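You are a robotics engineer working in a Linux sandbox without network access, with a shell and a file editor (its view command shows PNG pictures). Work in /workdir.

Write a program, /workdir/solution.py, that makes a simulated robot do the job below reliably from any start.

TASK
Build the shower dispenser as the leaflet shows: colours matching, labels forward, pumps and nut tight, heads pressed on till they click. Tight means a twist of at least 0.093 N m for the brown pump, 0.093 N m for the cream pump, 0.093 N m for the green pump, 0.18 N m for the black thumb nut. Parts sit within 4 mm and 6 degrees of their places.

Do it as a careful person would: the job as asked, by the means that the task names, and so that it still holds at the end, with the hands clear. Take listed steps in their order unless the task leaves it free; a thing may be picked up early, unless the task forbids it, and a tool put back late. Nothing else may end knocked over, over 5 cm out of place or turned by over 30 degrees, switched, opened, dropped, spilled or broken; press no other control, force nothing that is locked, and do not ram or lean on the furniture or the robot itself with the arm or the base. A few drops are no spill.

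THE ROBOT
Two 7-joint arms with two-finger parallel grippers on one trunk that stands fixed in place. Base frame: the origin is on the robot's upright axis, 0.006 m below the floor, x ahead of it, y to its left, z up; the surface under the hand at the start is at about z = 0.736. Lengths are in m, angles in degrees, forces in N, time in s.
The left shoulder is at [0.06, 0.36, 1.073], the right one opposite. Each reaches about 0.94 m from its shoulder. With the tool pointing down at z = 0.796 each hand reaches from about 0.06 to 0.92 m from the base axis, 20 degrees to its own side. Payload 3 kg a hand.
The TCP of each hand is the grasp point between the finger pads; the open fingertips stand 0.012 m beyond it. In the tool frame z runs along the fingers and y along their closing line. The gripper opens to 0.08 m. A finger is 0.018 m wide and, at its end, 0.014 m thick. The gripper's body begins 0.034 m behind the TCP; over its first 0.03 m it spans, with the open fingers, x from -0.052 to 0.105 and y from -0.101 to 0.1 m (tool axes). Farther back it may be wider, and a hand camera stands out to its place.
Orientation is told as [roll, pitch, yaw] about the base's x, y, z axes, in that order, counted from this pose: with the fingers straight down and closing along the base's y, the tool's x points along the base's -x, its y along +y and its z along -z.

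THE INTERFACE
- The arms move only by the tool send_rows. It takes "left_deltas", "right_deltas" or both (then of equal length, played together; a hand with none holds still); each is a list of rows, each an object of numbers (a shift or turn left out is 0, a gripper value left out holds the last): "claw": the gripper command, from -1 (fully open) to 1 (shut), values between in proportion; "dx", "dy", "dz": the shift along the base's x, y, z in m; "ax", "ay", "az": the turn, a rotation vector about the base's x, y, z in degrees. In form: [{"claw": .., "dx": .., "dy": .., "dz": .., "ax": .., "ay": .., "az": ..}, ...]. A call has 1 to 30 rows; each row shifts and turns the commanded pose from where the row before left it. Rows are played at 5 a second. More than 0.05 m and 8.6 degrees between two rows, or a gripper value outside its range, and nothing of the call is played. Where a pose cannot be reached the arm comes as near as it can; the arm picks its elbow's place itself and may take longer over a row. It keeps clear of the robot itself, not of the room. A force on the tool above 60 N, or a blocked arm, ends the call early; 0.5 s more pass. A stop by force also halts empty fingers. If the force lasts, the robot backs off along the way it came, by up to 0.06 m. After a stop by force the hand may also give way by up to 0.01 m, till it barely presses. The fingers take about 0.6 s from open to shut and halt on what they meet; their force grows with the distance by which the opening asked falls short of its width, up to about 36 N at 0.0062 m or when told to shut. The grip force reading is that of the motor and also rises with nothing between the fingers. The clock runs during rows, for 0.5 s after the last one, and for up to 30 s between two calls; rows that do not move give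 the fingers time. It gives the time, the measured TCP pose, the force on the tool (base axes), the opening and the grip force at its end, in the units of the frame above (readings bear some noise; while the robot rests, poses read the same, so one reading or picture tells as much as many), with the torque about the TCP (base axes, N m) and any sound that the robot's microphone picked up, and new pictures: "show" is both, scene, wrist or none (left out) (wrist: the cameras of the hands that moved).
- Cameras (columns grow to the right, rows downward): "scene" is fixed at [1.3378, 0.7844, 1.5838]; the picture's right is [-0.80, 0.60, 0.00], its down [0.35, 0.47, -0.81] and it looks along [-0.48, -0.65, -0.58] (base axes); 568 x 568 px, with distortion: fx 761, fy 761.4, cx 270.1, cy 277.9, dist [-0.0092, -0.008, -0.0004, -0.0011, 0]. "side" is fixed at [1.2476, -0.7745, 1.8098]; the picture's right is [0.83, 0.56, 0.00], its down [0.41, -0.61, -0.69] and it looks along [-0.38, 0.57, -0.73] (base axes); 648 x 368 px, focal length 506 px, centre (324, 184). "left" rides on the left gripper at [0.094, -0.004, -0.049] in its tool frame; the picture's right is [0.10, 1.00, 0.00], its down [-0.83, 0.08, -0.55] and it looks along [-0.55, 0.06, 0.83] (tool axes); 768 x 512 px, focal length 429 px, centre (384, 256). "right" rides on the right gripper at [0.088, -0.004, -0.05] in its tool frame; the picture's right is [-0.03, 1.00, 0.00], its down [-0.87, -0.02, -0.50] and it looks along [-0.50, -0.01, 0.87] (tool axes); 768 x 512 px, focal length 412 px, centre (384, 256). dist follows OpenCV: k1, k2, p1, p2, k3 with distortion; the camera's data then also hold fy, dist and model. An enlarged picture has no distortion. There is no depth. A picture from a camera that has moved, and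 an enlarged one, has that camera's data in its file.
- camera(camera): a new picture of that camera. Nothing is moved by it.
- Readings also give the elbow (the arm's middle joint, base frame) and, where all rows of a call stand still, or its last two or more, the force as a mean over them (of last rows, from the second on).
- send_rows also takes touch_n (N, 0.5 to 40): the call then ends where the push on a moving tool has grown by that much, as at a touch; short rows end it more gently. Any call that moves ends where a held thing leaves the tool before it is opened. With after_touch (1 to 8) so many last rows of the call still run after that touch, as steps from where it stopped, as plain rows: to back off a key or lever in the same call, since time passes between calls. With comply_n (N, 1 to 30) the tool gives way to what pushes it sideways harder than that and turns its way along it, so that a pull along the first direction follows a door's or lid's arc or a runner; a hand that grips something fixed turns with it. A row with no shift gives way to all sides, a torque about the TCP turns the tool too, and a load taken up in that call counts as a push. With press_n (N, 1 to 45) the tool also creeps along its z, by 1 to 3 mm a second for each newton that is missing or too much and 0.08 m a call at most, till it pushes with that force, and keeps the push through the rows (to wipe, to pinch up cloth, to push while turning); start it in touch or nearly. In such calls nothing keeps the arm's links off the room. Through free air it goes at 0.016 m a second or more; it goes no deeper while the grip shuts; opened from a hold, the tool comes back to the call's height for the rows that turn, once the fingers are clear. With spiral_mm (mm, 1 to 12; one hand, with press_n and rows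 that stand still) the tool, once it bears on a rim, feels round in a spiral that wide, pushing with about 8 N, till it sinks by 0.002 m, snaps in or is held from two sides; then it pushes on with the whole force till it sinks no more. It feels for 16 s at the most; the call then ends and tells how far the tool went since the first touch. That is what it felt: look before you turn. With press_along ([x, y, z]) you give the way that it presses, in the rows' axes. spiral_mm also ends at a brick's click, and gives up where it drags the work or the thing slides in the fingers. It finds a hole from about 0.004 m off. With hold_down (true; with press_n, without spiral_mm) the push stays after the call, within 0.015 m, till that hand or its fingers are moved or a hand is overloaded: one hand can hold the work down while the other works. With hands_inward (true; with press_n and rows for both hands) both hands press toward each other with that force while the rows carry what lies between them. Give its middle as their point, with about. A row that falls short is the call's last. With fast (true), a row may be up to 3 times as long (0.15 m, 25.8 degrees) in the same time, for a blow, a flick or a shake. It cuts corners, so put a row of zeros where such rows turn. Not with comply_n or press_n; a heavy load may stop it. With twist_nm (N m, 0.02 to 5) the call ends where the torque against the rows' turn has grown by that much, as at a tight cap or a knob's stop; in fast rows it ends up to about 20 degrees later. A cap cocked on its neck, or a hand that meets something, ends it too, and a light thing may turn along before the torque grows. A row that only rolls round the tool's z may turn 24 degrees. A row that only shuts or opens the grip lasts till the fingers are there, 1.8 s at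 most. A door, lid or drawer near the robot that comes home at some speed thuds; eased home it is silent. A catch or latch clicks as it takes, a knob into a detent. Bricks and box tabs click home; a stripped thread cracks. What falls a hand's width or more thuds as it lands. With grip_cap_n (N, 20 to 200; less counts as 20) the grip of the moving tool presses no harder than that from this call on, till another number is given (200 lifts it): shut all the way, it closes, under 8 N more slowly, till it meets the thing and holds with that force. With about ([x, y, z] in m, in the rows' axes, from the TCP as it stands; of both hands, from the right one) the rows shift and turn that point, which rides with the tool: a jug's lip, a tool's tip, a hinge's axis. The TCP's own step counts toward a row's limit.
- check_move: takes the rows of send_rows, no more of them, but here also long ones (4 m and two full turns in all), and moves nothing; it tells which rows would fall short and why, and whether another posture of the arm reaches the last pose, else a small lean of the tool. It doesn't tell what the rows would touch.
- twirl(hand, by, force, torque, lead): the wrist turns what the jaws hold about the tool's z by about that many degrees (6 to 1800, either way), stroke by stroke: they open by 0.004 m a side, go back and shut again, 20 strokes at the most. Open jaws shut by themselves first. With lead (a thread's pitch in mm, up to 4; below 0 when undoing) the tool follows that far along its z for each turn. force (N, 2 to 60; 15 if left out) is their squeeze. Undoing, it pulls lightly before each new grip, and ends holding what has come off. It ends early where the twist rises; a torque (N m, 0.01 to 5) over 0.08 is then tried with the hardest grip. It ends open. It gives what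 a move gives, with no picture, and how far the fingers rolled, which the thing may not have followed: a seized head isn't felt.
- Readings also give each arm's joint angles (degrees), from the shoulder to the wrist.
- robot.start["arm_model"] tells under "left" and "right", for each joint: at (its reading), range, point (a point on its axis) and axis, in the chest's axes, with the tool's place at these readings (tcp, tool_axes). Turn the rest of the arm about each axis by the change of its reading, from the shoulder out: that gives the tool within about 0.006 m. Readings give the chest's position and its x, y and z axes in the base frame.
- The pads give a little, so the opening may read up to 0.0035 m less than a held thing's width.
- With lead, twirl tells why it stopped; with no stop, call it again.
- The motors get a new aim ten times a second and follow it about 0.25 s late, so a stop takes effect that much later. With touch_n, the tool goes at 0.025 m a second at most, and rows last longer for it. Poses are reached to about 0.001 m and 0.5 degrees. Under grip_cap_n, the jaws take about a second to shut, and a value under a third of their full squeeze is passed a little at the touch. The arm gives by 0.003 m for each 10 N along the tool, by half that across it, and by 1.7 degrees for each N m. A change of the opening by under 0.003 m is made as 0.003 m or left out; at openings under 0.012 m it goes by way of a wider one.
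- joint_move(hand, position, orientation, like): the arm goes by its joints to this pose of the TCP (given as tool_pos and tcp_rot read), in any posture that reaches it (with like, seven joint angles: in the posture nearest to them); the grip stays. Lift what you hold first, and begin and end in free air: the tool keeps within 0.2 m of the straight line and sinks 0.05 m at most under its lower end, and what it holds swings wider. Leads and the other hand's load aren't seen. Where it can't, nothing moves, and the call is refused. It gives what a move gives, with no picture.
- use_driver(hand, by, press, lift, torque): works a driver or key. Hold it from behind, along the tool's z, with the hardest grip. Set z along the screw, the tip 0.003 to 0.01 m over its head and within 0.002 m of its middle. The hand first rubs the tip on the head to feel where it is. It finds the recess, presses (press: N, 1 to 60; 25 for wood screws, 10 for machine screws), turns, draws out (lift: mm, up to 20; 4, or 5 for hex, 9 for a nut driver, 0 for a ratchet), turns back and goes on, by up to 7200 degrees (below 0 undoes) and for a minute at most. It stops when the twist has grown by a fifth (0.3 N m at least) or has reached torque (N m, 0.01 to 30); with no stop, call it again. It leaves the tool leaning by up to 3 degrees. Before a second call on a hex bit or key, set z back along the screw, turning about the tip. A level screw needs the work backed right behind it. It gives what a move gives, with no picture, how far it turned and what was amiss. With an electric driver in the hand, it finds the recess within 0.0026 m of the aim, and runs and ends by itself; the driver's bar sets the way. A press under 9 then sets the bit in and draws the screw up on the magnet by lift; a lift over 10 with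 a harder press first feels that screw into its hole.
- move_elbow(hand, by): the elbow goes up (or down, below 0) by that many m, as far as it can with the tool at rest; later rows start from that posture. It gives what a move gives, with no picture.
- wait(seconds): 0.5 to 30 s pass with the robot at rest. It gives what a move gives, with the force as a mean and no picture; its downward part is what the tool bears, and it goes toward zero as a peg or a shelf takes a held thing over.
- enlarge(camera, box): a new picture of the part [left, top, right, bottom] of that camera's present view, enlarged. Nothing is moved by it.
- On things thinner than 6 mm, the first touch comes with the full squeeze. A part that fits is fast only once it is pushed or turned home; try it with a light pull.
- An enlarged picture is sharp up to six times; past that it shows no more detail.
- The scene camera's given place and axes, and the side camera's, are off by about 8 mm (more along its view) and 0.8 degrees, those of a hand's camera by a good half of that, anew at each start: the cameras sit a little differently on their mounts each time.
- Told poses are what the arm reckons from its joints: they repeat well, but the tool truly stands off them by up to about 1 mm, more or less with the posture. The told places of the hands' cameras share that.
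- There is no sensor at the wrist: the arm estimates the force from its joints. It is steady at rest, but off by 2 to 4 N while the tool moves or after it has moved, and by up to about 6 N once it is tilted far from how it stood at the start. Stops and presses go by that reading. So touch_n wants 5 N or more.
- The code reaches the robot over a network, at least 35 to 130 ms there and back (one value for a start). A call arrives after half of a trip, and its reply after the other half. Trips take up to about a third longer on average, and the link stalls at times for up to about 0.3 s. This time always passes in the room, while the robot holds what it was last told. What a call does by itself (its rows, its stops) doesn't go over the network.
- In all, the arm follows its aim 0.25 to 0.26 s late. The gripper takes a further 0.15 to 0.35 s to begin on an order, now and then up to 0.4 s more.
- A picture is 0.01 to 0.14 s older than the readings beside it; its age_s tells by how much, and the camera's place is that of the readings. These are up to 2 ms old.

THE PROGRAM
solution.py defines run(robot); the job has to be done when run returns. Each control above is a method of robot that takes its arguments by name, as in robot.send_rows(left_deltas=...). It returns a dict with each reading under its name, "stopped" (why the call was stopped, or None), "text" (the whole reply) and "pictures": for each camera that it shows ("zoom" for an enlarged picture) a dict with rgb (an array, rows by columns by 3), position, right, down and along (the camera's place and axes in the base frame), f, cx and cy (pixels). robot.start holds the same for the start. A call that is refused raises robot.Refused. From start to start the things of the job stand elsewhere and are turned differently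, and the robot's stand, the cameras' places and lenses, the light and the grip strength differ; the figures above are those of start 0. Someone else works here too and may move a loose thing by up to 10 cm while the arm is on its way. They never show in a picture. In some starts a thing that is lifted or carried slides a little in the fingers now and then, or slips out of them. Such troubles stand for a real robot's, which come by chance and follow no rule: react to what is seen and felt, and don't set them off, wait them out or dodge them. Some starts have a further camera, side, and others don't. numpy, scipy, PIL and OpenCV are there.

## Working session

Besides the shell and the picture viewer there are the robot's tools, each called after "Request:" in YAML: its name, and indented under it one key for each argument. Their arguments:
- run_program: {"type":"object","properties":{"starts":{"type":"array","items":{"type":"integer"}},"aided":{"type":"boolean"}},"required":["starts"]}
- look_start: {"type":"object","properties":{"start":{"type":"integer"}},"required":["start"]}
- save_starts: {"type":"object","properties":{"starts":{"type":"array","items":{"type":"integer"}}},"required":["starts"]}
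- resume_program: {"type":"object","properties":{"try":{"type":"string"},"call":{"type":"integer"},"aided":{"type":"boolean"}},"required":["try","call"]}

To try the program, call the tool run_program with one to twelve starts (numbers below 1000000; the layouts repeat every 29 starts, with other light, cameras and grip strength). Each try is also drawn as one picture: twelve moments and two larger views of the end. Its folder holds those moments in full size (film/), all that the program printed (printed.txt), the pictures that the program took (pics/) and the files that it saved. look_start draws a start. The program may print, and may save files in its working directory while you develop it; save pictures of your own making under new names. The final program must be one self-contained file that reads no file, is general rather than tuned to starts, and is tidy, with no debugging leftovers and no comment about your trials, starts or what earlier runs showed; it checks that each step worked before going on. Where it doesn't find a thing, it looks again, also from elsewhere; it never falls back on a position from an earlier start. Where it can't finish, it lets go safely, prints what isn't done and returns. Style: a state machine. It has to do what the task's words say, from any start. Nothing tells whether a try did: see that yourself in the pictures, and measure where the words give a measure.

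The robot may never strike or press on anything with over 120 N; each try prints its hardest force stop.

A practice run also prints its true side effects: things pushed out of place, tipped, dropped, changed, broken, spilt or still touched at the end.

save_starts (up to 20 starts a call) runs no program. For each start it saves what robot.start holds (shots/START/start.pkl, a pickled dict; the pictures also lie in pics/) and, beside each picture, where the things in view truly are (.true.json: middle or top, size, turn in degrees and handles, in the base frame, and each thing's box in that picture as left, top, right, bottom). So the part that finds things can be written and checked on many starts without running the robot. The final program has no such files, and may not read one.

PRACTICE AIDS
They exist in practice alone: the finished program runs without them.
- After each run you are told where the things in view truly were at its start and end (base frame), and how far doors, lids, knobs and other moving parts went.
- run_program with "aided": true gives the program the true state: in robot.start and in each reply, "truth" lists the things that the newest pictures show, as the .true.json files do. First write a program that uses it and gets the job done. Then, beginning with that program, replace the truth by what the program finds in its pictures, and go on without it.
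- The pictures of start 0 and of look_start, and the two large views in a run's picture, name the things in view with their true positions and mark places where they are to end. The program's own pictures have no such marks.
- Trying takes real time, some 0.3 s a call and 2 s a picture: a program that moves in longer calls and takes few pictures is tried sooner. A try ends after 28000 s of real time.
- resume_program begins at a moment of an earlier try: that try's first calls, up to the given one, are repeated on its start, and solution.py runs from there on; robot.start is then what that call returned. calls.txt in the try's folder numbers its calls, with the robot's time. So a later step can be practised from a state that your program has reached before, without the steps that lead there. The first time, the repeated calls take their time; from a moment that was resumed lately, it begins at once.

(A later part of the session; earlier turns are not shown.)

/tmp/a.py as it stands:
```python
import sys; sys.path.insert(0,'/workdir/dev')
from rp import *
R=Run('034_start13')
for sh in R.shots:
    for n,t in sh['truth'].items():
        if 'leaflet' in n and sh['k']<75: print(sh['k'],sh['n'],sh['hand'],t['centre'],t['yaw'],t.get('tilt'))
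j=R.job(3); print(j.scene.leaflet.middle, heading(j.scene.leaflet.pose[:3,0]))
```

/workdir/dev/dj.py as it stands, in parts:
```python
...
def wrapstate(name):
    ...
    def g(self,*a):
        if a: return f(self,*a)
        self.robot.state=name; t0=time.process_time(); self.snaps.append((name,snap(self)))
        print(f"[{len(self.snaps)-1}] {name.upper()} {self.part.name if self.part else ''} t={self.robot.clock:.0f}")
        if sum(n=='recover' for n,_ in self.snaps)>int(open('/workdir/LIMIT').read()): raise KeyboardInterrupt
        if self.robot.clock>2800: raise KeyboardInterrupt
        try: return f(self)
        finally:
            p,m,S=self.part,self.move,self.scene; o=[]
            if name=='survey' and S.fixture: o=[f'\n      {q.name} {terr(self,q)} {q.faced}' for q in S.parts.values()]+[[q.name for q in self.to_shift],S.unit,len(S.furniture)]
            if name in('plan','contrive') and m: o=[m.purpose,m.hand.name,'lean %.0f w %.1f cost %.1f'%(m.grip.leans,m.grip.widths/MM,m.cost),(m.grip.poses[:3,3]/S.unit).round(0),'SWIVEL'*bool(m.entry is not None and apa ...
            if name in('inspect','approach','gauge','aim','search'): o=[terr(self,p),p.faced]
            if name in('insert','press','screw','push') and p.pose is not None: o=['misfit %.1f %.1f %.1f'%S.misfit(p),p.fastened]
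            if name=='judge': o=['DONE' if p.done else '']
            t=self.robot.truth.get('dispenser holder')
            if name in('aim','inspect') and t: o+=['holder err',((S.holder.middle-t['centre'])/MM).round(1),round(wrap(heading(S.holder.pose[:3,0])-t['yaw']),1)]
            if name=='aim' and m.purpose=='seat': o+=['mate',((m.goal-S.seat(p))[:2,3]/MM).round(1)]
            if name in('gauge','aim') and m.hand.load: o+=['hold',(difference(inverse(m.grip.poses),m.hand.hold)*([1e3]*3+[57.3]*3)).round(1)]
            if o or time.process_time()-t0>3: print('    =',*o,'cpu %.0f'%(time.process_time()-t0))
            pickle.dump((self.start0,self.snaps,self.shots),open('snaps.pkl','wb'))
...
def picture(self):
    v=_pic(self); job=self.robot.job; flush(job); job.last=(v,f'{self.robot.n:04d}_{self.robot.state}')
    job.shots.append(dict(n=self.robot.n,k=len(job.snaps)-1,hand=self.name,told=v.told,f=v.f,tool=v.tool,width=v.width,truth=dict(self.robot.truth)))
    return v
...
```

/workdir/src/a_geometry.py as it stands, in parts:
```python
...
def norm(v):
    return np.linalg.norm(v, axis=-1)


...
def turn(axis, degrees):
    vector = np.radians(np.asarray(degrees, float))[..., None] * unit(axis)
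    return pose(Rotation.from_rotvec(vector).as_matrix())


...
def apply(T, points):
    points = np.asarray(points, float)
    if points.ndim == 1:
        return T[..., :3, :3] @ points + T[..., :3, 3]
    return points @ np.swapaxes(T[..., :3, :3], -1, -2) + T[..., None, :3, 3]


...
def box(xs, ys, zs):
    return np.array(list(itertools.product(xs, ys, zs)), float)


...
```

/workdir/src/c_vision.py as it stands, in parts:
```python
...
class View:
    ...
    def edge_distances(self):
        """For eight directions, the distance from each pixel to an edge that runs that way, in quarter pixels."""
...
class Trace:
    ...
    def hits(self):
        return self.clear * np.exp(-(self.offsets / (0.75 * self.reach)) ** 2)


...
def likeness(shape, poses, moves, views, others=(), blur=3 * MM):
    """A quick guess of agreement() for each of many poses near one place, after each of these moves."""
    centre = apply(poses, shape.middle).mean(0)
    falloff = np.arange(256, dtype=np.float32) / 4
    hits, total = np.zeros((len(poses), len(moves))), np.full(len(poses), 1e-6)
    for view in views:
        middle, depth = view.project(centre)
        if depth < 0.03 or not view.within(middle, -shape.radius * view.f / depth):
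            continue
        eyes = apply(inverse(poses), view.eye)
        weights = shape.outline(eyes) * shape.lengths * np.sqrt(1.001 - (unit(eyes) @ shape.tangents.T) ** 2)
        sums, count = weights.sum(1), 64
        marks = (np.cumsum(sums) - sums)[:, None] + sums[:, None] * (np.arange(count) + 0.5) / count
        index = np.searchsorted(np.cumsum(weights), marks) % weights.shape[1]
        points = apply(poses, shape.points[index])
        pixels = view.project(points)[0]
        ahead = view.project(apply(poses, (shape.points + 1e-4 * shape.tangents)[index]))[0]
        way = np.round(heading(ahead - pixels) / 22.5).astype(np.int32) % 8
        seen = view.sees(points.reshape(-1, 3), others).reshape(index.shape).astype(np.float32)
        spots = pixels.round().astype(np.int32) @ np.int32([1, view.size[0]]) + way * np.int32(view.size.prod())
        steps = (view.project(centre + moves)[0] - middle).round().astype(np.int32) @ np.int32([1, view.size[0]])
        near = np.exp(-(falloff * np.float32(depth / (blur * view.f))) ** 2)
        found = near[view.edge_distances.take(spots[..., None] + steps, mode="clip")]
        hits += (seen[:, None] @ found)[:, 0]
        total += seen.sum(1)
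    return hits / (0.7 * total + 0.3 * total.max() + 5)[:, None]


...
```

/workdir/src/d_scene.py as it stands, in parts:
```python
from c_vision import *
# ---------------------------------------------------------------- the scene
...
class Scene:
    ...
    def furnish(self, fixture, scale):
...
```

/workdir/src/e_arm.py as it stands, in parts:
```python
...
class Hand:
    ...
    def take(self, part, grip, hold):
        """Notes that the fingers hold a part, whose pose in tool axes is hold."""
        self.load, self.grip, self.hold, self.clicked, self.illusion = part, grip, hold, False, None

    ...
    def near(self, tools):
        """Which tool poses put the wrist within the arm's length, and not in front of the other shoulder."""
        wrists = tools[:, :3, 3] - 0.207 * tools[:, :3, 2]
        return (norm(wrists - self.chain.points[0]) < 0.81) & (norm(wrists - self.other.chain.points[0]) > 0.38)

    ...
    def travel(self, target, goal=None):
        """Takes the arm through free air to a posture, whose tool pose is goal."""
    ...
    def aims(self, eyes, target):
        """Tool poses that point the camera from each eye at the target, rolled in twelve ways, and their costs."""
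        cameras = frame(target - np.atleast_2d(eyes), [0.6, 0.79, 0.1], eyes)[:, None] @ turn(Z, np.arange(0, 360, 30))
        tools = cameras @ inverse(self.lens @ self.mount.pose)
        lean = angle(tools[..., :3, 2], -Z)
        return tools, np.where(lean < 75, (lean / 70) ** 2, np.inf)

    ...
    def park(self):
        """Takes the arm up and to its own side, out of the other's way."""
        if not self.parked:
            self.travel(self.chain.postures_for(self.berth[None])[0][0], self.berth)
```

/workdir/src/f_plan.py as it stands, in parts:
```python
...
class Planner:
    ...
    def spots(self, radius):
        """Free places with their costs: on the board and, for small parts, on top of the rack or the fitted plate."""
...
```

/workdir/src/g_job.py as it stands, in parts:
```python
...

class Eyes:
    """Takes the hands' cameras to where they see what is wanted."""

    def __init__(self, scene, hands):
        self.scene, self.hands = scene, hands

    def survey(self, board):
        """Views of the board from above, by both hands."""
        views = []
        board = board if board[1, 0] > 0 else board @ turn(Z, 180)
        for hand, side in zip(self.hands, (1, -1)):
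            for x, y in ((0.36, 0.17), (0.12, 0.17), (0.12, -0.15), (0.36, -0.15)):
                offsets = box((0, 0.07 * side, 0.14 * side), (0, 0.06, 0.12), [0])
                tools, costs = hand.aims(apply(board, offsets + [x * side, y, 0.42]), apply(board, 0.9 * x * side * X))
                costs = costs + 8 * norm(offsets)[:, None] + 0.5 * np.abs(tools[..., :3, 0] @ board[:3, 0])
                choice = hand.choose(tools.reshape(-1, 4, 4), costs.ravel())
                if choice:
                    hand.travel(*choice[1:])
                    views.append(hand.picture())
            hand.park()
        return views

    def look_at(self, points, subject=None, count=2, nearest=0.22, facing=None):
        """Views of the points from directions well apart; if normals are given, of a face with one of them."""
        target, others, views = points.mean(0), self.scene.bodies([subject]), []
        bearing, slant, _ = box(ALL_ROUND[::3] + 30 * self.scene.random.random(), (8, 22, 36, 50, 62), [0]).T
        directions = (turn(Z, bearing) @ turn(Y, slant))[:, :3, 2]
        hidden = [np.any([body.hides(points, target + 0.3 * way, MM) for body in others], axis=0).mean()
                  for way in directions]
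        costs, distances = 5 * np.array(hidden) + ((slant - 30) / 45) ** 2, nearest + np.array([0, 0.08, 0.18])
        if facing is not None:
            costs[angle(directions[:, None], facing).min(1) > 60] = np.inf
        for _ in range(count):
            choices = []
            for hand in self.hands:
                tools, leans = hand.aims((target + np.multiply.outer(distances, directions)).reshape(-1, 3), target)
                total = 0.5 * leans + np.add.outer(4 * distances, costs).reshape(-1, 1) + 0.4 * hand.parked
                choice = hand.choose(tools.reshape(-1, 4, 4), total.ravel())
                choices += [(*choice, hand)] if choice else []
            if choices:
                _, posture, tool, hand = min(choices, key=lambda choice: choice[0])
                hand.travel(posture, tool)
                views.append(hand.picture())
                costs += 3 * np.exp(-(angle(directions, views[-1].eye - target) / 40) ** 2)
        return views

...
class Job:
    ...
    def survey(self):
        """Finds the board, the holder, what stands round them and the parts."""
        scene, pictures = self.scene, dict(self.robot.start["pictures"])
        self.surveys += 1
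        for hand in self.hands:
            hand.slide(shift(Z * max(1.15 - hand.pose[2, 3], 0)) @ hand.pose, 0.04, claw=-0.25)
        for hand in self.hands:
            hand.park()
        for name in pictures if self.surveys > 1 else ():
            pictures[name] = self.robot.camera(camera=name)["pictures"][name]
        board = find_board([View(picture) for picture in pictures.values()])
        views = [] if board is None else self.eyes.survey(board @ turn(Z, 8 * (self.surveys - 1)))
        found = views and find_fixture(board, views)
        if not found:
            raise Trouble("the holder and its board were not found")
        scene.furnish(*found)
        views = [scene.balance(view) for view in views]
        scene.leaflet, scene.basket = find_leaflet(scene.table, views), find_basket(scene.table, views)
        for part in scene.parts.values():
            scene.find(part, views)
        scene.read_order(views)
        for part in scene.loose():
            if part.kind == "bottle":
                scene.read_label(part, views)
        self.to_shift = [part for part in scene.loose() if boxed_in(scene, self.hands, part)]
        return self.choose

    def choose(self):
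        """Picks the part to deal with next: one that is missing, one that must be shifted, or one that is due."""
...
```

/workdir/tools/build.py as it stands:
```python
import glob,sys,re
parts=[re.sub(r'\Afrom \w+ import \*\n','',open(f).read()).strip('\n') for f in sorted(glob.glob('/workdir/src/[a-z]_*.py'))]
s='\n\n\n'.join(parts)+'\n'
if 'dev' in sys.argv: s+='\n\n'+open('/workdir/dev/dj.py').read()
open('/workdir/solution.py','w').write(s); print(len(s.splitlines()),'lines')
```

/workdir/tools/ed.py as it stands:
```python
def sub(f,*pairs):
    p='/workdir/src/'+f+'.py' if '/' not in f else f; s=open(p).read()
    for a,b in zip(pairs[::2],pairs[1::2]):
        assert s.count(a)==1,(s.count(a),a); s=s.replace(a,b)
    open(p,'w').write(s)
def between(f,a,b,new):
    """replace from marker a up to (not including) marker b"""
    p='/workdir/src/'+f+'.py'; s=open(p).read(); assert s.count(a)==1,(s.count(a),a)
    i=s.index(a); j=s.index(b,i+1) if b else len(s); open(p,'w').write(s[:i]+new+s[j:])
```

View /workdir/runs/034_start13/pics/000_scene.png

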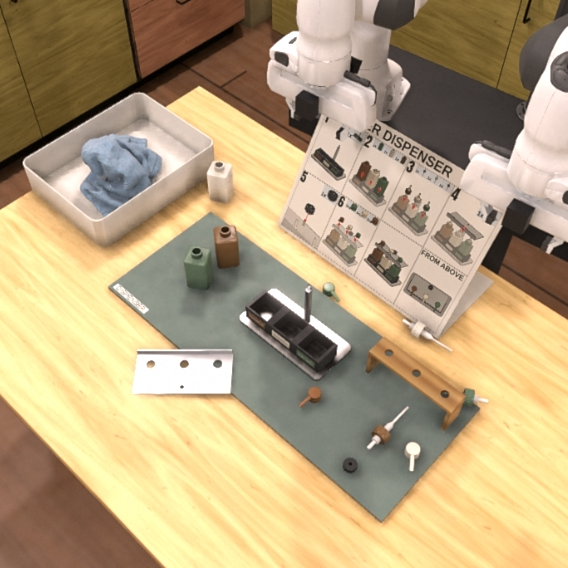

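```bash
cd /workdir/tools; rm -rf ../src_old; cp -r ../src ../src_old; cat > /tmp/e.py <<'E'
from ed import *
between('g_job.py','    def survey(self, board):','    def look_at(self','''    def survey(self, board):
        """Views from above of the board and of what stands round it. Each hand takes its own half."""
        views = []
        board = board if board[1, 0] > 0 else board @ turn(Z, 180)
        offsets = box((0, 0.07, 0.14), (0, 0.06, 0.12), [0])
        for hand, mirror in zip(self.hands, ([1, 1, 1], [-1, 1, 1])):
            for eye, target in SURVEY:
                tools, costs = hand.aims(apply(board, (offsets + [*eye, 0.42]) * mirror),
                                         apply(board, np.r_[target, 0] * mirror))
                costs = costs + 8 * norm(offsets)[:, None] + 0.5 * np.abs(tools[..., :3, 0] @ board[:3, 0])
                choice = hand.choose(tools.reshape(-1, 4, 4), costs.ravel())
                if choice:
                    hand.travel(*choice[1:])
                    views.append(hand.picture())
            hand.park()
        return views

''')
sub('g_job.py','''class Eyes:
''','''# Where a camera stands for the survey, and the point that it looks at: along the board, and towards the robot.
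SURVEY = (((0.5, 0.2), (0.55, 0.06)), ((0.36, 0.17), (0.32, 0)), ((0.12, 0.17), (0.11, 0)),
          ((0.12, -0.05), (0.08, 0.36)), ((0.12, -0.15), (0.11, 0)), ((0.36, -0.15), (0.32, 0)))


class Eyes:
''')
E
cat ed.py; PYTHONPATH=. python /tmp/e.py; cd ..; sed -i "s|        if self.robot.clock>2800: raise KeyboardInterrupt|        if self.robot.clock>2800: raise KeyboardInterrupt\n        if os.path.exists('/workdir/SURVEY') and name=='choose': pickle.dump((self.start0,self.snaps,self.shots),open('snaps.pkl','wb')); raise KeyboardInterrupt|" dev/dj.py; touch SURVEY; python tools/build.py dev; sed -n 1,40p src/g_job.py
```

```text
def sub(f,*pairs):
    p='/workdir/src/'+f+'.py' if '/' not in f else f; s=open(p).read()
    for a,b in zip(pairs[::2],pairs[1::2]):
        assert s.count(a)==1,(s.count(a),a); s=s.replace(a,b)
    open(p,'w').write(s)
def between(f,a,b,new):
    """replace from marker a up to (not including) marker b"""
    p='/workdir/src/'+f+'.py'; s=open(p).read(); assert s.count(a)==1,(s.count(a),a)
    i=s.index(a); j=s.index(b,i+1) if b else len(s); open(p,'w').write(s[:i]+new+s[j:])
2788 lines
from f_plan import *
# ---------------------------------------------------------------- looking

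class Eyes:
    """Takes the hands' cameras to where they see what is wanted."""

    def __init__(self, scene, hands):
        self.scene, self.hands = scene, hands

    def survey(self, board):
        """Views of the board from above, by both hands."""
        views = []
        board = board if board[1, 0] > 0 else board @ turn(Z, 180)
        for hand, side in zip(self.hands, (1, -1)):
            for x, y in ((0.36, 0.17), (0.12, 0.17), (0.12, -0.15), (0.36, -0.15)):
                offsets = box((0, 0.07 * side, 0.14 * side), (0, 0.06, 0.12), [0])
                tools, costs = hand.aims(apply(board, offsets + [x * side, y, 0.42]), apply(board, 0.9 * x * side * X))
                costs = costs + 8 * norm(offsets)[:, None] + 0.5 * np.abs(tools[..., :3, 0] @ board[:3, 0])
                choice = hand.choose(tools.reshape(-1, 4, 4), costs.ravel())
                if choice:
                    hand.travel(*choice[1:])
                    views.append(hand.picture())
            hand.park()
        return views

    def look_at(self, points, subject=None, count=2, nearest=0.22, facing=None):
        """Views of the points from directions well apart; if normals are given, of a face with one of them."""
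        target, others, views = points.mean(0), self.scene.bodies([subject]), []
        bearing, slant, _ = box(ALL_ROUND[::3] + 30 * self.scene.random.random(), (8, 22, 36, 50, 62), [0]).T
        directions = (turn(Z, bearing) @ turn(Y, slant))[:, :3, 2]
        hidden = [np.any([body.hides(points, target + 0.3 * way, MM) for body in others], axis=0).mean()
                  for way in directions]
        costs, distances = 5 * np.array(hidden) + ((slant - 30) / 45) ** 2, nearest + np.array([0, 0.08, 0.18])
        if facing is not None:
            costs[angle(directions[:, None], facing).min(1) > 60] = np.inf
        for _ in range(count):
            choices = []
            for hand in self.hands:
                tools, leans = hand.aims((target + np.multiply.outer(distances, directions)).reshape(-1, 3), target)
                total = 0.5 * leans + np.add.outer(4 * distances, costs).reshape(-1, 1) + 0.4 * hand.parkedTraceback (most recent call last):
  File "/tmp/e.py", line 2, in <module>
    between('g_job.py','    def survey(self, board):','    def look_at(self','''    def survey(self, board):
    ~~~~~~~^^^^^^^^^^^^^^^^^^^^^^^^^^^^^^^^^^^^^^^^^^^^^^^^^^^^^^^^^^^^^^^^^^^^^^^^^^^^^^^^^^^^^^^^^^^^^^^^^
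            """Views from above of the board and of what stands round it. Each hand takes its own half."""
            ^^^^^^^^^^^^^^^^^^^^^^^^^^^^^^^^^^^^^^^^^^^^^^^^^^^^^^^^^^^^^^^^^^^^^^^^^^^^^^^^^^^^^^^^^^^^^^
    ...<14 lines>...
    
    
    ''')
    ^^^^
  File "/workdir/tools/ed.py", line 8, in between
    p='/workdir/src/'+f+'.py'; s=open(p).read(); assert s.count(a)==1,(s.count(a),a)
                                 ~~~~^^^
FileNotFoundError: [Errno 2] No such file or directory: '/workdir/src/g_job.py.py'
```

```bash
cd /workdir/tools; sed -i "s/g_job.py/g_job/" /tmp/e.py; PYTHONPATH=. python /tmp/e.py; cd ..; python tools/build.py dev; sed -n 1,30p src/g_job.py
```

```text
2794 lines
from f_plan import *
# ---------------------------------------------------------------- looking

# Where a camera stands for the survey, and the point that it looks at: along the board, and towards the robot.
SURVEY = (((0.5, 0.2), (0.55, 0.06)), ((0.36, 0.17), (0.32, 0)), ((0.12, 0.17), (0.11, 0)),
          ((0.12, -0.05), (0.08, 0.36)), ((0.12, -0.15), (0.11, 0)), ((0.36, -0.15), (0.32, 0)))


class Eyes:
    """Takes the hands' cameras to where they see what is wanted."""

    def __init__(self, scene, hands):
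        self.scene, self.hands = scene, hands

    def survey(self, board):
        """Views from above of the board and of what stands round it. Each hand takes its own half."""
        views = []
        board = board if board[1, 0] > 0 else board @ turn(Z, 180)
        offsets = box((0, 0.07, 0.14), (0, 0.06, 0.12), [0])
        for hand, mirror in zip(self.hands, ([1, 1, 1], [-1, 1, 1])):
            for eye, target in SURVEY:
                tools, costs = hand.aims(apply(board, (offsets + [*eye, 0.42]) * mirror),
                                         apply(board, np.r_[target, 0] * mirror))
                costs = costs + 8 * norm(offsets)[:, None] + 0.5 * np.abs(tools[..., :3, 0] @ board[:3, 0])
                choice = hand.choose(tools.reshape(-1, 4, 4), costs.ravel())
                if choice:
                    hand.travel(*choice[1:])
                    views.append(hand.picture())
            hand.park()
        return views
```

Request:
run_program:
  starts: [13,5,20,21,22,23,24,25,26,27,7,15]
  aided: true

```text
start 13: the program ran to its end; ended at 55 s after 37 calls; force stops 0; side effects: none; picture: runs/035_start13/film.png
truly, at the start (base frame, m): brown dispenser bottle middle [0.636, -0.302, 0.793], turned 46.0 degrees; cream dispenser bottle middle [0.496, -0.431, 0.785], turned -159.0 degrees; green dispenser bottle middle [0.71, -0.311, 0.793], turned 23.0 degrees; lock plate middle [0.89, -0.199, 0.753], turned -55.0 degrees; brown pump middle [0.769, 0.157, 0.763], turned -87.0 degrees; cream pump middle [0.559, 0.115, 0.753], turned -11.0 degrees; green pump middle [0.643, 0.221, 0.763], turned 44.0 degrees; black thumb nut middle [0.863, 0.142, 0.755], turned 117.0 degrees; brown pump head middle [0.802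, 0.017, 0.757], turned 79.0 degrees; cream pump head middle [0.791, 0.217, 0.757], turned 117.0 degrees; green pump head middle [0.582, -0.083, 0.749], turned 156.0 degrees; shower dispenser leaflet middle [0.429, -0.062, 0.871], turned 83.0 degrees; dispenser holder middle [0.702, -0.088, 0.807], turned 83.0 degrees; dispenser work board middle [0.731, -0.091, 0.778], turned 83.0 degrees
truly, at the end (base frame, m): brown dispenser bottle middle [0.636, -0.302, 0.793], turned 46.0 degrees; cream dispenser bottle middle [0.496, -0.431, 0.785], turned -159.0 degrees; green dispenser bottle middle [0.71, -0.311, 0.793], turned 23.0 degrees; lock plate middle [0.89, -0.199, 0.753], turned -55.0 degrees; brown pump middle [0.769, 0.157, 0.763], turned -87.0 degrees; cream pump middle [0.559, 0.115, 0.753], turned -11.0 degrees; green pump middle [0.643, 0.221, 0.763], turned 44.0 degrees; black thumb nut middle [0.863, 0.142, 0.755], turned 117.0 degrees; brown pump head middle [0.802, 0.017, 0.757], turned 79.0 degrees; cream pump head middle [0.791, 0.217, 0.757], turned 117.0 degrees; green pump head middle [0.582, -0.083, 0.749], turned 156.0 degrees
STOPPED
END t=55 real 290

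start 5: the program ran to its end; ended at 48 s after 33 calls; force stops 0; side effects: none; picture: runs/035_start5/film.png
truly, at the start (base frame, m): brown dispenser bottle middle [0.78, 0.292, 0.79], turned -169.0 degrees; cream dispenser bottle middle [0.843, 0.363, 0.756], turned -95.0 degrees; green dispenser bottle middle [0.705, 0.221, 0.79], turned -50.0 degrees; lock plate middle [0.58, 0.342, 0.75], turned 123.0 degrees; brown pump middle [0.626, -0.026, 0.757], turned -15.0 degrees; cream pump middle [0.8, 0.06, 0.757], turned 25.0 degrees; green pump middle [0.56, -0.115, 0.757], turned -8.0 degrees; black thumb nut middle [0.594, -0.26, 0.749], turned -43.0 degrees; brown pump head middle [0.727, -0.251, 0.751], turned 179.0 degrees; cream pump head middle [0.86, -0.158, 0.744], turned -178.0 degrees; green pump head middle [0.688, -0.196, 0.751], turned 23.0 degrees; dispenser holder middle [0.701, 0.05, 0.804], turned -82.0 degrees; dispenser work board middle [0.67, 0.046, 0.773], turned -82.0 degrees
truly, at the end (base frame, m): brown dispenser bottle middle [0.78, 0.292, 0.79], turned -169.0 degrees; cream dispenser bottle middle [0.843, 0.363, 0.756], turned -95.0 degrees; green dispenser bottle middle [0.705, 0.221, 0.79], turned -50.0 degrees; lock plate middle [0.58, 0.342, 0.75], turned 123.0 degrees; brown pump middle [0.626, -0.026, 0.757], turned -15.0 degrees; cream pump middle [0.8, 0.06, 0.757], turned 25.0 degrees; green pump middle [0.56, -0.115, 0.757], turned -8.0 degrees; black thumb nut middle [0.594, -0.26, 0.749], turned -43.0 degrees; brown pump head middle [0.727, -0.251, 0.751], turned 179.0 degrees; cream pump head middle [0.86, -0.158, 0.744], turned -178.0 degrees; green pump head middle [0.688, -0.196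, 0.751], turned 23.0 degrees
STOPPED
END t=48 real 290

start 20: the program ran to its end; ended at 51 s after 35 calls; force stops 0; side effects: none; picture: runs/035_start20/film.png
truly, at the start (base frame, m): brown dispenser bottle middle [0.524, -0.366, 0.748], turned 18.0 degrees; cream dispenser bottle middle [0.646, -0.504, 0.776], turned 129.0 degrees; green dispenser bottle middle [0.58, -0.207, 0.78], turned -147.0 degrees; lock plate middle [0.796, -0.402, 0.742], turned -65.0 degrees; brown pump middle [0.769, 0.16, 0.748], turned -53.0 degrees; cream pump middle [0.56, 0.081, 0.739], turned -82.0 degrees; green pump middle [0.561, 0.115, 0.741], turned -150.0 degrees; black thumb nut middle [0.835, 0.154, 0.742], turned 56.0 degrees; brown pump head middle [0.772, -0.006, 0.744], turned -160.0 degrees; cream pump head middle [0.844, -0.002, 0.744], turned -29.0 degrees; green pump head middle [0.69, 0.045, 0.744], turned 70.0 degrees; shower dispenser leaflet middle [0.431, -0.127, 0.851], turned 89.0 degrees; dispenser holder middle [0.689, -0.129, 0.794], turned 89.0 degrees; dispenser work board middle [0.719, -0.129, 0.765], turned 89.0 degrees
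truly, at the end (base frame, m): brown dispenser bottle middle [0.524, -0.366, 0.748], turned 18.0 degrees; cream dispenser bottle middle [0.646, -0.504, 0.776], turned 129.0 degrees; green dispenser bottle middle [0.58, -0.207, 0.78], turned -147.0 degrees; lock plate middle [0.796, -0.402, 0.742], turned -65.0 degrees; brown pump middle [0.769, 0.16, 0.748], turned -53.0 degrees; cream pump middle [0.56, 0.081, 0.739], turned -82.0 degrees; green pump middle [0.561, 0.115, 0.741], turned -150.0 degrees; black thumb nut middle [0.835, 0.154, 0.742], turned 56.0 degrees; brown pump head middle [0.772, -0.006, 0.744], turned -160.0 degrees; cream pump head middle [0.844, -0.002, 0.744], turned -29.0 degrees; green pump head middle [0.69, 0.045, 0.744], turned 70.0 degrees
STOPPED
END t=51 real 307

start 21: the program ran to its end; ended at 49 s after 35 calls; force stops 0; side effects: none; picture: runs/035_start21/film.png
truly, at the start (base frame, m): brown dispenser bottle middle [0.573, -0.379, 0.781], turned 133.0 degrees; cream dispenser bottle middle [0.624, -0.565, 0.776], turned 85.0 degrees; green dispenser bottle middle [0.598, -0.308, 0.781], turned -144.0 degrees; lock plate middle [0.793, -0.416, 0.741], turned 97.0 degrees; brown pump middle [0.753, 0.056, 0.747], turned -38.0 degrees; cream pump middle [0.601, 0.029, 0.748], turned 39.0 degrees; green pump middle [0.587, 0.107, 0.738], turned 174.0 degrees; black thumb nut middle [0.856, -0.027, 0.74], turned -38.0 degrees; brown pump head middle [0.798, 0.142, 0.742], turned 22.0 degrees; cream pump head middle [0.569, -0.214, 0.742], turned -62.0 degrees; green pump head middle [0.84, -0.107, 0.742], turned 51.0 degrees; shower dispenser leaflet middle [0.421, -0.129, 0.863], turned 77.0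 degrees; dispenser holder middle [0.679, -0.173, 0.796], turned 77.0 degrees; dispenser work board middle [0.709, -0.18, 0.765], turned 77.0 degrees; blue pyjama top middle [0.516, -0.708, 0.76], its own corners (two of the hem, then the upper outer ends) [[0.529, -0.63, 0.729], [0.521, -0.702, 0.729], [0.409, -0.734, 0.729], [0.603, -0.672, 0.729]], the middle of its top edge [0.474, -0.785, 0.733], 21% lying open
truly, at the end (base frame, m): brown dispenser bottle middle [0.573, -0.379, 0.781], turned 133.0 degrees; cream dispenser bottle middle [0.624, -0.565, 0.776], turned 85.0 degrees; green dispenser bottle middle [0.598, -0.308, 0.781], turned -144.0 degrees; lock plate middle [0.793, -0.416, 0.741], turned 97.0 degrees; brown pump middle [0.753, 0.056, 0.747], turned -38.0 degrees; cream pump middle [0.601, 0.029, 0.748], turned 39.0 degrees; green pump middle [0.587, 0.107, 0.738], turned 174.0 degrees; black thumb nut middle [0.856, -0.027, 0.74], turned -38.0 degrees; brown pump head middle [0.798, 0.142, 0.742], turned 22.0 degrees; cream pump head middle [0.569, -0.214, 0.742], turned -62.0 degrees; green pump head middle [0.84, -0.107, 0.742], turned 51.0 degrees
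STOPPED
END t=49 real 308

start 22: the program ran to its end; ended at 54 s after 35 calls; force stops 0; side effects: none; picture: runs/035_start22/film.png
truly, at the start (base frame, m): brown dispenser bottle middle [0.47, -0.302, 0.746], turned 160.0 degrees; cream dispenser bottle middle [0.596, -0.395, 0.778], turned -149.0 degrees; green dispenser bottle middle [0.646, -0.248, 0.778], turned 111.0 degrees; lock plate middle [0.722, -0.385, 0.74], turned 149.0 degrees; brown pump middle [0.774, 0.114, 0.747], turned -64.0 degrees; cream pump middle [0.565, -0.11, 0.747], turned -124.0 degrees; green pump middle [0.652, 0.246, 0.747], turned -160.0 degrees; black thumb nut middle [0.912, 0.16, 0.731], turned 23.0 degrees; brown pump head middle [0.586, -0.051, 0.741], turned -127.0 degrees; cream pump head middle [0.719, 0.202, 0.741], turned 150.0 degrees; green pump head middle [0.786, 0.205, 0.741], turned 51.0 degrees; dispenser holder middle [0.686, -0.06, 0.792], turned 81.0 degrees; shower dispenser leaflet middle [0.423, -0.007, 0.865], turned 81.0 degrees; dispenser work board middle [0.716, -0.065, 0.762], turned 81.0 degrees
truly, at the end (base frame, m): brown dispenser bottle middle [0.47, -0.302, 0.746], turned 160.0 degrees; cream dispenser bottle middle [0.596, -0.395, 0.778], turned -149.0 degrees; green dispenser bottle middle [0.646, -0.248, 0.778], turned 111.0 degrees; lock plate middle [0.722, -0.385, 0.74], turned 149.0 degrees; brown pump middle [0.774, 0.114, 0.747], turned -64.0 degrees; cream pump middle [0.565, -0.11, 0.747], turned -124.0 degrees; green pump middle [0.652, 0.246, 0.747], turned -160.0 degrees; black thumb nut middle [0.912, 0.16, 0.731], turned 23.0 degrees; brown pump head middle [0.586, -0.051, 0.741],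 turned -127.0 degrees; cream pump head middle [0.719, 0.202, 0.741], turned 150.0 degrees; green pump head middle [0.786, 0.205, 0.741], turned 51.0 degrees
STOPPED
END t=54 real 312

start 23: the program ran to its end; ended at 51 s after 34 calls; force stops 0; side effects: none; picture: runs/035_start23/film.png
truly, at the start (base frame, m): brown dispenser bottle middle [0.749, 0.209, 0.792], turned -145.0 degrees; cream dispenser bottle middle [0.725, 0.425, 0.772], turned -102.0 degrees; green dispenser bottle middle [0.754, 0.3, 0.792], turned -172.0 degrees; lock plate middle [0.593, 0.222, 0.754], turned 156.0 degrees; brown pump middle [0.6, -0.052, 0.76], turned 100.0 degrees; cream pump middle [0.787, -0.048, 0.76], turned 81.0 degrees; green pump middle [0.676, -0.263, 0.76], turned 114.0 degrees; black thumb nut middle [0.516, -0.189, 0.754], turned -125.0 degrees; brown pump head middle [0.503, -0.085, 0.747], turned -11.0 degrees; cream pump head middle [0.541, -0.016, 0.755], turned 150.0 degrees; green pump head middle [0.632, -0.196, 0.755], turned 62.0 degrees; dispenser holder middle [0.705, 0.038, 0.806], turned -97.0 degrees; dispenser work board middle [0.676, 0.042, 0.777], turned -97.0 degrees
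truly, at the end (base frame, m): brown dispenser bottle middle [0.749, 0.209, 0.792], turned -145.0 degrees; cream dispenser bottle middle [0.725, 0.425, 0.772], turned -102.0 degrees; green dispenser bottle middle [0.754, 0.3, 0.792], turned -172.0 degrees; lock plate middle [0.593, 0.222, 0.754], turned 156.0 degrees; brown pump middle [0.6, -0.052, 0.76], turned 100.0 degrees; cream pump middle [0.787, -0.048, 0.76], turned 81.0 degrees; green pump middle [0.676, -0.263, 0.76], turned 114.0 degrees; black thumb nut middle [0.516, -0.189, 0.754], turned -125.0 degrees; brown pump head middle [0.503, -0.085, 0.747], turned -11.0 degrees; cream pump head middle [0.541, -0.016, 0.755], turned 150.0 degrees; green pump head middle [0.632, -0.196, 0.755], turned 62.0 degrees
STOPPED
END t=50 real 285

start 24: the program ran to its end; ended at 51 s after 35 calls; force stops 0; side effects: none; picture: runs/035_start24/film.png
truly, at the start (base frame, m): brown dispenser bottle middle [0.727, -0.141, 0.789], turned 110.0 degrees; cream dispenser bottle middle [0.826, -0.279, 0.781], turned 2.0 degrees; green dispenser bottle middle [0.67, -0.094, 0.789], turned -124.0 degrees; lock plate middle [0.85, -0.121, 0.752], turned -161.0 degrees; brown pump middle [0.738, 0.262, 0.759], turned 79.0 degrees; cream pump middle [0.627, 0.004, 0.75], turned 7.0 degrees; green pump middle [0.542, 0.342, 0.759], turned -158.0 degrees; black thumb nut middle [0.76, 0.381, 0.751], turned -100.0 degrees; brown pump head middle [0.621, 0.085, 0.753], turned -104.0 degrees; cream pump head middle [0.687, 0.371, 0.753], turned -39.0 degrees; green pump head middle [0.829, 0.22, 0.753], turned -148.0 degrees; shower dispenser leaflet middle [0.465, 0.029, 0.862], turned 104.0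 degrees; dispenser holder middle [0.717, 0.09, 0.803], turned 104.0 degrees; dispenser work board middle [0.746, 0.097, 0.774], turned 104.0 degrees
truly, at the end (base frame, m): brown dispenser bottle middle [0.727, -0.141, 0.789], turned 110.0 degrees; cream dispenser bottle middle [0.826, -0.279, 0.781], turned 2.0 degrees; green dispenser bottle middle [0.67, -0.094, 0.789], turned -124.0 degrees; lock plate middle [0.85, -0.121, 0.752], turned -161.0 degrees; brown pump middle [0.738, 0.262, 0.759], turned 79.0 degrees; cream pump middle [0.627, 0.004, 0.75], turned 7.0 degrees; green pump middle [0.542, 0.342, 0.759], turned -158.0 degrees; black thumb nut middle [0.76, 0.381, 0.751], turned -100.0 degrees; brown pump head middle [0.621, 0.085, 0.753], turned -104.0 degrees; cream pump head middle [0.687, 0.371, 0.753], turned -39.0 degrees; green pump head middle [0.829, 0.22, 0.753], turned -148.0 degrees
STOPPED
END t=51 real 297

start 25: the program ran to its end; ended at 50 s after 34 calls; force stops 0; side effects: none; picture: runs/035_start25/film.png
truly, at the start (base frame, m): brown dispenser bottle middle [0.894, 0.243, 0.762], turned 34.0 degrees; cream dispenser bottle middle [0.697, 0.321, 0.795], turned 149.0 degrees; green dispenser bottle middle [0.752, 0.142, 0.795], turned -72.0 degrees; lock plate middle [0.584, 0.147, 0.756], turned 17.0 degrees; brown pump middle [0.644, -0.286, 0.763], turned -77.0 degrees; cream pump middle [0.818, -0.055, 0.754], turned 138.0 degrees; green pump middle [0.689, -0.26, 0.763], turned 99.0 degrees; black thumb nut middle [0.551, -0.284, 0.755], turned 71.0 degrees; brown pump head middle [0.581, -0.048, 0.757], turned -100.0 degrees; cream pump head middle [0.646, -0.211, 0.757], turned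 -104.0 degrees; green pump head middle [0.534, -0.117, 0.757], turned -73.0 degrees; dispenser holder middle [0.695, -0.027, 0.809], turned -88.0 degrees; dispenser work board middle [0.664, -0.028, 0.779], turned -88.0 degrees
truly, at the end (base frame, m): brown dispenser bottle middle [0.894, 0.243, 0.762], turned 34.0 degrees; cream dispenser bottle middle [0.697, 0.321, 0.795], turned 149.0 degrees; green dispenser bottle middle [0.752, 0.142, 0.795], turned -72.0 degrees; lock plate middle [0.584, 0.147, 0.756], turned 17.0 degrees; brown pump middle [0.644, -0.286, 0.763], turned -77.0 degrees; cream pump middle [0.818, -0.055, 0.754], turned 138.0 degrees; green pump middle [0.689, -0.26, 0.763], turned 99.0 degrees; black thumb nut middle [0.551, -0.284, 0.755], turned 71.0 degrees; brown pump head middle [0.581, -0.048, 0.757], turned -100.0 degrees; cream pump head middle [0.646, -0.211, 0.757], turned -104.0 degrees; green pump head middle [0.534, -0.117, 0.757], turned -73.0 degrees
STOPPED
END t=50 real 335

start 26: the program ran to its end; ended at 53 s after 36 calls; force stops 0; side effects: none; picture: runs/035_start26/film.png
truly, at the start (base frame, m): brown dispenser bottle middle [0.501, -0.549, 0.775], turned 131.0 degrees; cream dispenser bottle middle [0.387, -0.653, 0.767], turned 26.0 degrees; green dispenser bottle middle [0.549, -0.371, 0.775], turned 19.0 degrees; lock plate middle [0.85, -0.444, 0.735], turned 14.0 degrees; brown pump middle [0.793, -0.236, 0.745], turned 41.0 degrees; cream pump middle [0.577, -0.287, 0.745], turned 84.0 degrees; green pump middle [0.64, -0.023, 0.745], turned 28.0 degrees; black thumb nut middle [0.911, -0.195, 0.729], turned 125.0 degrees; brown pump head middle [0.599, -0.075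, 0.731], turned -15.0 degrees; cream pump head middle [0.784, -0.074, 0.739], turned 118.0 degrees; green pump head middle [0.615, -0.123, 0.739], turned 135.0 degrees; shower dispenser leaflet middle [0.383, -0.332, 0.847], turned 72.0 degrees; dispenser holder middle [0.656, -0.329, 0.789], turned 75.0 degrees; dispenser work board middle [0.685, -0.337, 0.76], turned 75.0 degrees
truly, at the end (base frame, m): brown dispenser bottle middle [0.501, -0.549, 0.775], turned 131.0 degrees; cream dispenser bottle middle [0.387, -0.653, 0.767], turned 26.0 degrees; green dispenser bottle middle [0.549, -0.371, 0.775], turned 19.0 degrees; lock plate middle [0.85, -0.444, 0.735], turned 14.0 degrees; brown pump middle [0.793, -0.236, 0.745], turned 41.0 degrees; cream pump middle [0.577, -0.287, 0.745], turned 84.0 degrees; green pump middle [0.64, -0.023, 0.745], turned 28.0 degrees; black thumb nut middle [0.911, -0.195, 0.729], turned 125.0 degrees; brown pump head middle [0.599, -0.075, 0.731], turned -15.0 degrees; cream pump head middle [0.784, -0.074, 0.739], turned 118.0 degrees; green pump head middle [0.615, -0.123, 0.739], turned 135.0 degrees
STOPPED
END t=52 real 330

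start 27: the program ran to its end; ended at 50 s after 35 calls; force stops 0; side effects: none; picture: runs/035_start27/film.png
truly, at the start (base frame, m): brown dispenser bottle middle [0.594, -0.248, 0.782], turned 109.0 degrees; cream dispenser bottle middle [0.694, -0.364, 0.782], turned -171.0 degrees; green dispenser bottle middle [0.659, -0.188, 0.782], turned -156.0 degrees; lock plate middle [0.849, -0.263, 0.742], turned 45.0 degrees; brown pump middle [0.516, 0.256, 0.739], turned -140.0 degrees; cream pump middle [0.536, -0.041, 0.739], turned -143.0 degrees; green pump middle [0.598, 0.288, 0.795], turned -7.0 degrees; black thumb nut middle [0.766, 0.298, 0.741], turned 108.0 degrees; brown pump head middle [0.777, 0.076, 0.743], turned 149.0 degrees; cream pump head middle [0.708, 0.231, 0.743], turned -105.0 degrees; green pump head middle [0.663, 0.164, 0.743], turned -124.0 degrees; shower dispenser leaflet middle [0.407, -0.077, 0.849], turned 93.0 degrees; dispenser holder middle [0.67, -0.023, 0.797], turned 94.0 degrees; dispenser work board middle [0.702, -0.022, 0.765], turned 94.0 degrees
truly, at the end (base frame, m): brown dispenser bottle middle [0.594, -0.248, 0.782], turned 109.0 degrees; cream dispenser bottle middle [0.694, -0.364, 0.782], turned -171.0 degrees; green dispenser bottle middle [0.659, -0.188, 0.782], turned -156.0 degrees; lock plate middle [0.849, -0.263, 0.742], turned 45.0 degrees; brown pump middle [0.516, 0.256, 0.739], turned -140.0 degrees; cream pump middle [0.536, -0.041, 0.739], turned -143.0 degrees; green pump middle [0.598, 0.288, 0.795], turned -7.0 degrees; black thumb nut middle [0.766, 0.298, 0.741], turned 108.0 degrees; brown pump head middle [0.777, 0.076, 0.743], turned 149.0 degrees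; cream pump head middle [0.708, 0.231, 0.743], turned -105.0 degrees; green pump head middle [0.663, 0.164, 0.743], turned -124.0 degrees
STOPPED
END t=50 real 244

start 7: the program ran to its end; ended at 55 s after 37 calls; force stops 0; side effects: none; picture: runs/035_start7/film.png
truly, at the start (base frame, m): brown dispenser bottle middle [0.608, -0.099, 0.775], turned -77.0 degrees; cream dispenser bottle middle [0.718, -0.485, 0.767], turned 111.0 degrees; green dispenser bottle middle [0.719, -0.326, 0.775], turned 97.0 degrees; lock plate middle [0.881, -0.173, 0.737], turned 72.0 degrees; brown pump middle [0.534, 0.186, 0.734], turned -131.0 degrees; cream pump middle [0.7, -0.223, 0.743], turned -93.0 degrees; green pump middle [0.64, 0.208, 0.743], turned -72.0 degrees; black thumb nut middle [0.826, 0.135, 0.737], turned -83.0 degrees; brown pump head middle [0.724, 0.214, 0.739], turned 178.0 degrees; cream pump head middle [0.823, 0.023, 0.739], turned -63.0 degrees; green pump head middle [0.673, 0.086, 0.739], turned -166.0 degrees; shower dispenser leaflet middle [0.471, -0.159, 0.849], turned 101.0 degrees; dispenser holder middle [0.71, -0.079, 0.789], turned 101.0 degrees; dispenser work board middle [0.739, -0.074, 0.76], turned 101.0 degrees
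truly, at the end (base frame, m): brown dispenser bottle middle [0.608, -0.099, 0.775], turned -77.0 degrees; cream dispenser bottle middle [0.718, -0.485, 0.767], turned 111.0 degrees; green dispenser bottle middle [0.719, -0.326, 0.775], turned 97.0 degrees; lock plate middle [0.881, -0.173, 0.737], turned 72.0 degrees; brown pump middle [0.534, 0.186, 0.734], turned -131.0 degrees; cream pump middle [0.7, -0.223, 0.743], turned -93.0 degrees; green pump middle [0.64, 0.208, 0.743], turned -72.0 degrees; black thumb nut middle [0.826, 0.135, 0.737], turned -83.0 degrees; brown pump head middle [0.724, 0.214, 0.739], turned 178.0 degrees; cream pump head middle [0.823, 0.023, 0.739], turned -63.0 degrees; green pump head middle [0.673, 0.086, 0.739], turned -166.0 degrees
STOPPED
END t=55 real 334

start 15: the program did not end by itself; ended at 52 s after 35 calls; force stops 0; side effects: none; picture: runs/035_start15/film.png
truly, at the start (base frame, m): brown dispenser bottle middle [0.477, -0.346, 0.749], turned -1.0 degrees; cream dispenser bottle middle [0.621, -0.45, 0.768], turned 3.0 degrees; green dispenser bottle middle [0.557, -0.138, 0.781], turned -102.0 degrees; lock plate middle [0.828, -0.223, 0.743], turned 157.0 degrees; brown pump middle [0.621, 0.181, 0.748], turned -63.0 degrees; cream pump middle [0.526, 0.099, 0.74], turned 136.0 degrees; green pump middle [0.584, 0.235, 0.793], turned -85.0 degrees; black thumb nut middle [0.793, 0.176, 0.742], turned 150.0 degrees; brown pump head middle [0.792, 0.085, 0.744], turned 130.0 degrees; cream pump head middle [0.756, -0.035, 0.744], turned -41.0 degrees; green pump head middle [0.659, 0.092, 0.744], turned 151.0 degrees; shower dispenser leaflet middle [0.37, 0.003, 0.854], turned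 94.0 degrees; dispenser holder middle [0.649, -0.064, 0.795], turned 93.0 degrees; dispenser work board middle [0.679, -0.062, 0.765], turned 93.0 degrees
truly, at the end (base frame, m): brown dispenser bottle middle [0.477, -0.346, 0.749], turned -1.0 degrees; cream dispenser bottle middle [0.621, -0.45, 0.768], turned 3.0 degrees; green dispenser bottle middle [0.557, -0.138, 0.781], turned -102.0 degrees; lock plate middle [0.828, -0.223, 0.743], turned 157.0 degrees; brown pump middle [0.621, 0.181, 0.748], turned -63.0 degrees; cream pump middle [0.526, 0.099, 0.74], turned 136.0 degrees; green pump middle [0.584, 0.235, 0.793], turned -85.0 degrees; black thumb nut middle [0.793, 0.176, 0.742], turned 150.0 degrees; brown pump head middle [0.792, 0.085, 0.744], turned 130.0 degrees; cream pump head middle [0.756, -0.035, 0.744], turned -41.0 degrees; green pump head middle [0.659, 0.092, 0.744], turned 151.0 degrees
```

```bash
cd /workdir/tools; cat > /tmp/e.py <<'E'
from ed import *
between('g_job','# Where a camera stands for the survey','    def look_at(self','''# Where a camera stands over the board and the point that it looks at: outward along it, and towards the robot.
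BOARD_SIGHTS = [((x, y), (0.9 * x, 0)) for x, y in ((0.36, 0.17), (0.12, 0.17), (0.12, -0.15), (0.36, -0.15))]


class Eyes:
    """Takes the hands' cameras to where they see what is wanted."""

    def __init__(self, scene, hands):
        self.scene, self.hands = scene, hands

    def survey(self, board, sights=BOARD_SIGHTS):
        """Views from high above the board. Each hand takes these sights on its own side."""
        views, offsets = [], box((0, 0.07, 0.14), (0, 0.06, 0.12), [0])
        board = board if board[1, 0] > 0 else board @ turn(Z, 180)
        for hand, mirror in zip(self.hands, ([1, 1, 1], [-1, 1, 1])):
            for eye, target in sights:
                eyes, target = (offsets + [*eye, 0.42]) * mirror, np.r_[target, 0] * mirror
                tools, costs = hand.aims(apply(board, eyes), apply(board, target))
                costs = costs + 8 * norm(offsets)[:, None] + 0.5 * np.abs(tools[..., :3, 0] @ board[:3, 0])
                choice = hand.choose(tools.reshape(-1, 4, 4), costs.ravel())
                if choice:
                    hand.travel(*choice[1:])
                    views.append(hand.picture())
            hand.park()
        return views

    def look_round(self, board):
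        """Views of what stands beyond the board's ends and behind its back."""
        back = np.sign(board[1, 0])
        return self.survey(board, [((0.12, -0.08 * back), (0.08, 0.38 * back)), ((0.5, 0.18), (0.55, 0.05 * back - 0.03))])

''')
sub('g_job','''        views = [] if board is None else self.eyes.survey(board @ turn(Z, 8 * (self.surveys - 1)))
''','''        askew = turn(Z, 8 * (self.surveys - 1))
        views = [] if board is None else self.eyes.survey(board @ askew)
''','''        scene.furnish(*found)
''','''        views += self.eyes.look_round(found[0].pose @ askew)
        scene.furnish(*found)
''')
sub('c_vision','''        found = near[view.edge_distances.take(spots[..., None] + steps, mode="clip")]
        hits += (seen[:, None] @ found)[:, 0]
''','''        for some in np.array_split(range(len(poses)), hits.size // 5000 + 1):
            found = near[view.edge_distances.take(spots[some, :, None] + steps, mode="clip")]
            hits[some] += (seen[some, None] @ found)[:, 0]
''')
E
PYTHONPATH=. python /tmp/e.py; cd ..; python tools/build.py dev; OPENBLAS_NUM_THREADS=1 python /tmp/a.py | tail -3
```

```text
2800 lines
cream head 313 MB peak ['264048', '51136']
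green head 313 MB peak ['265056', '51136']
boxed 388 MB peak ['300632', '51580']
```

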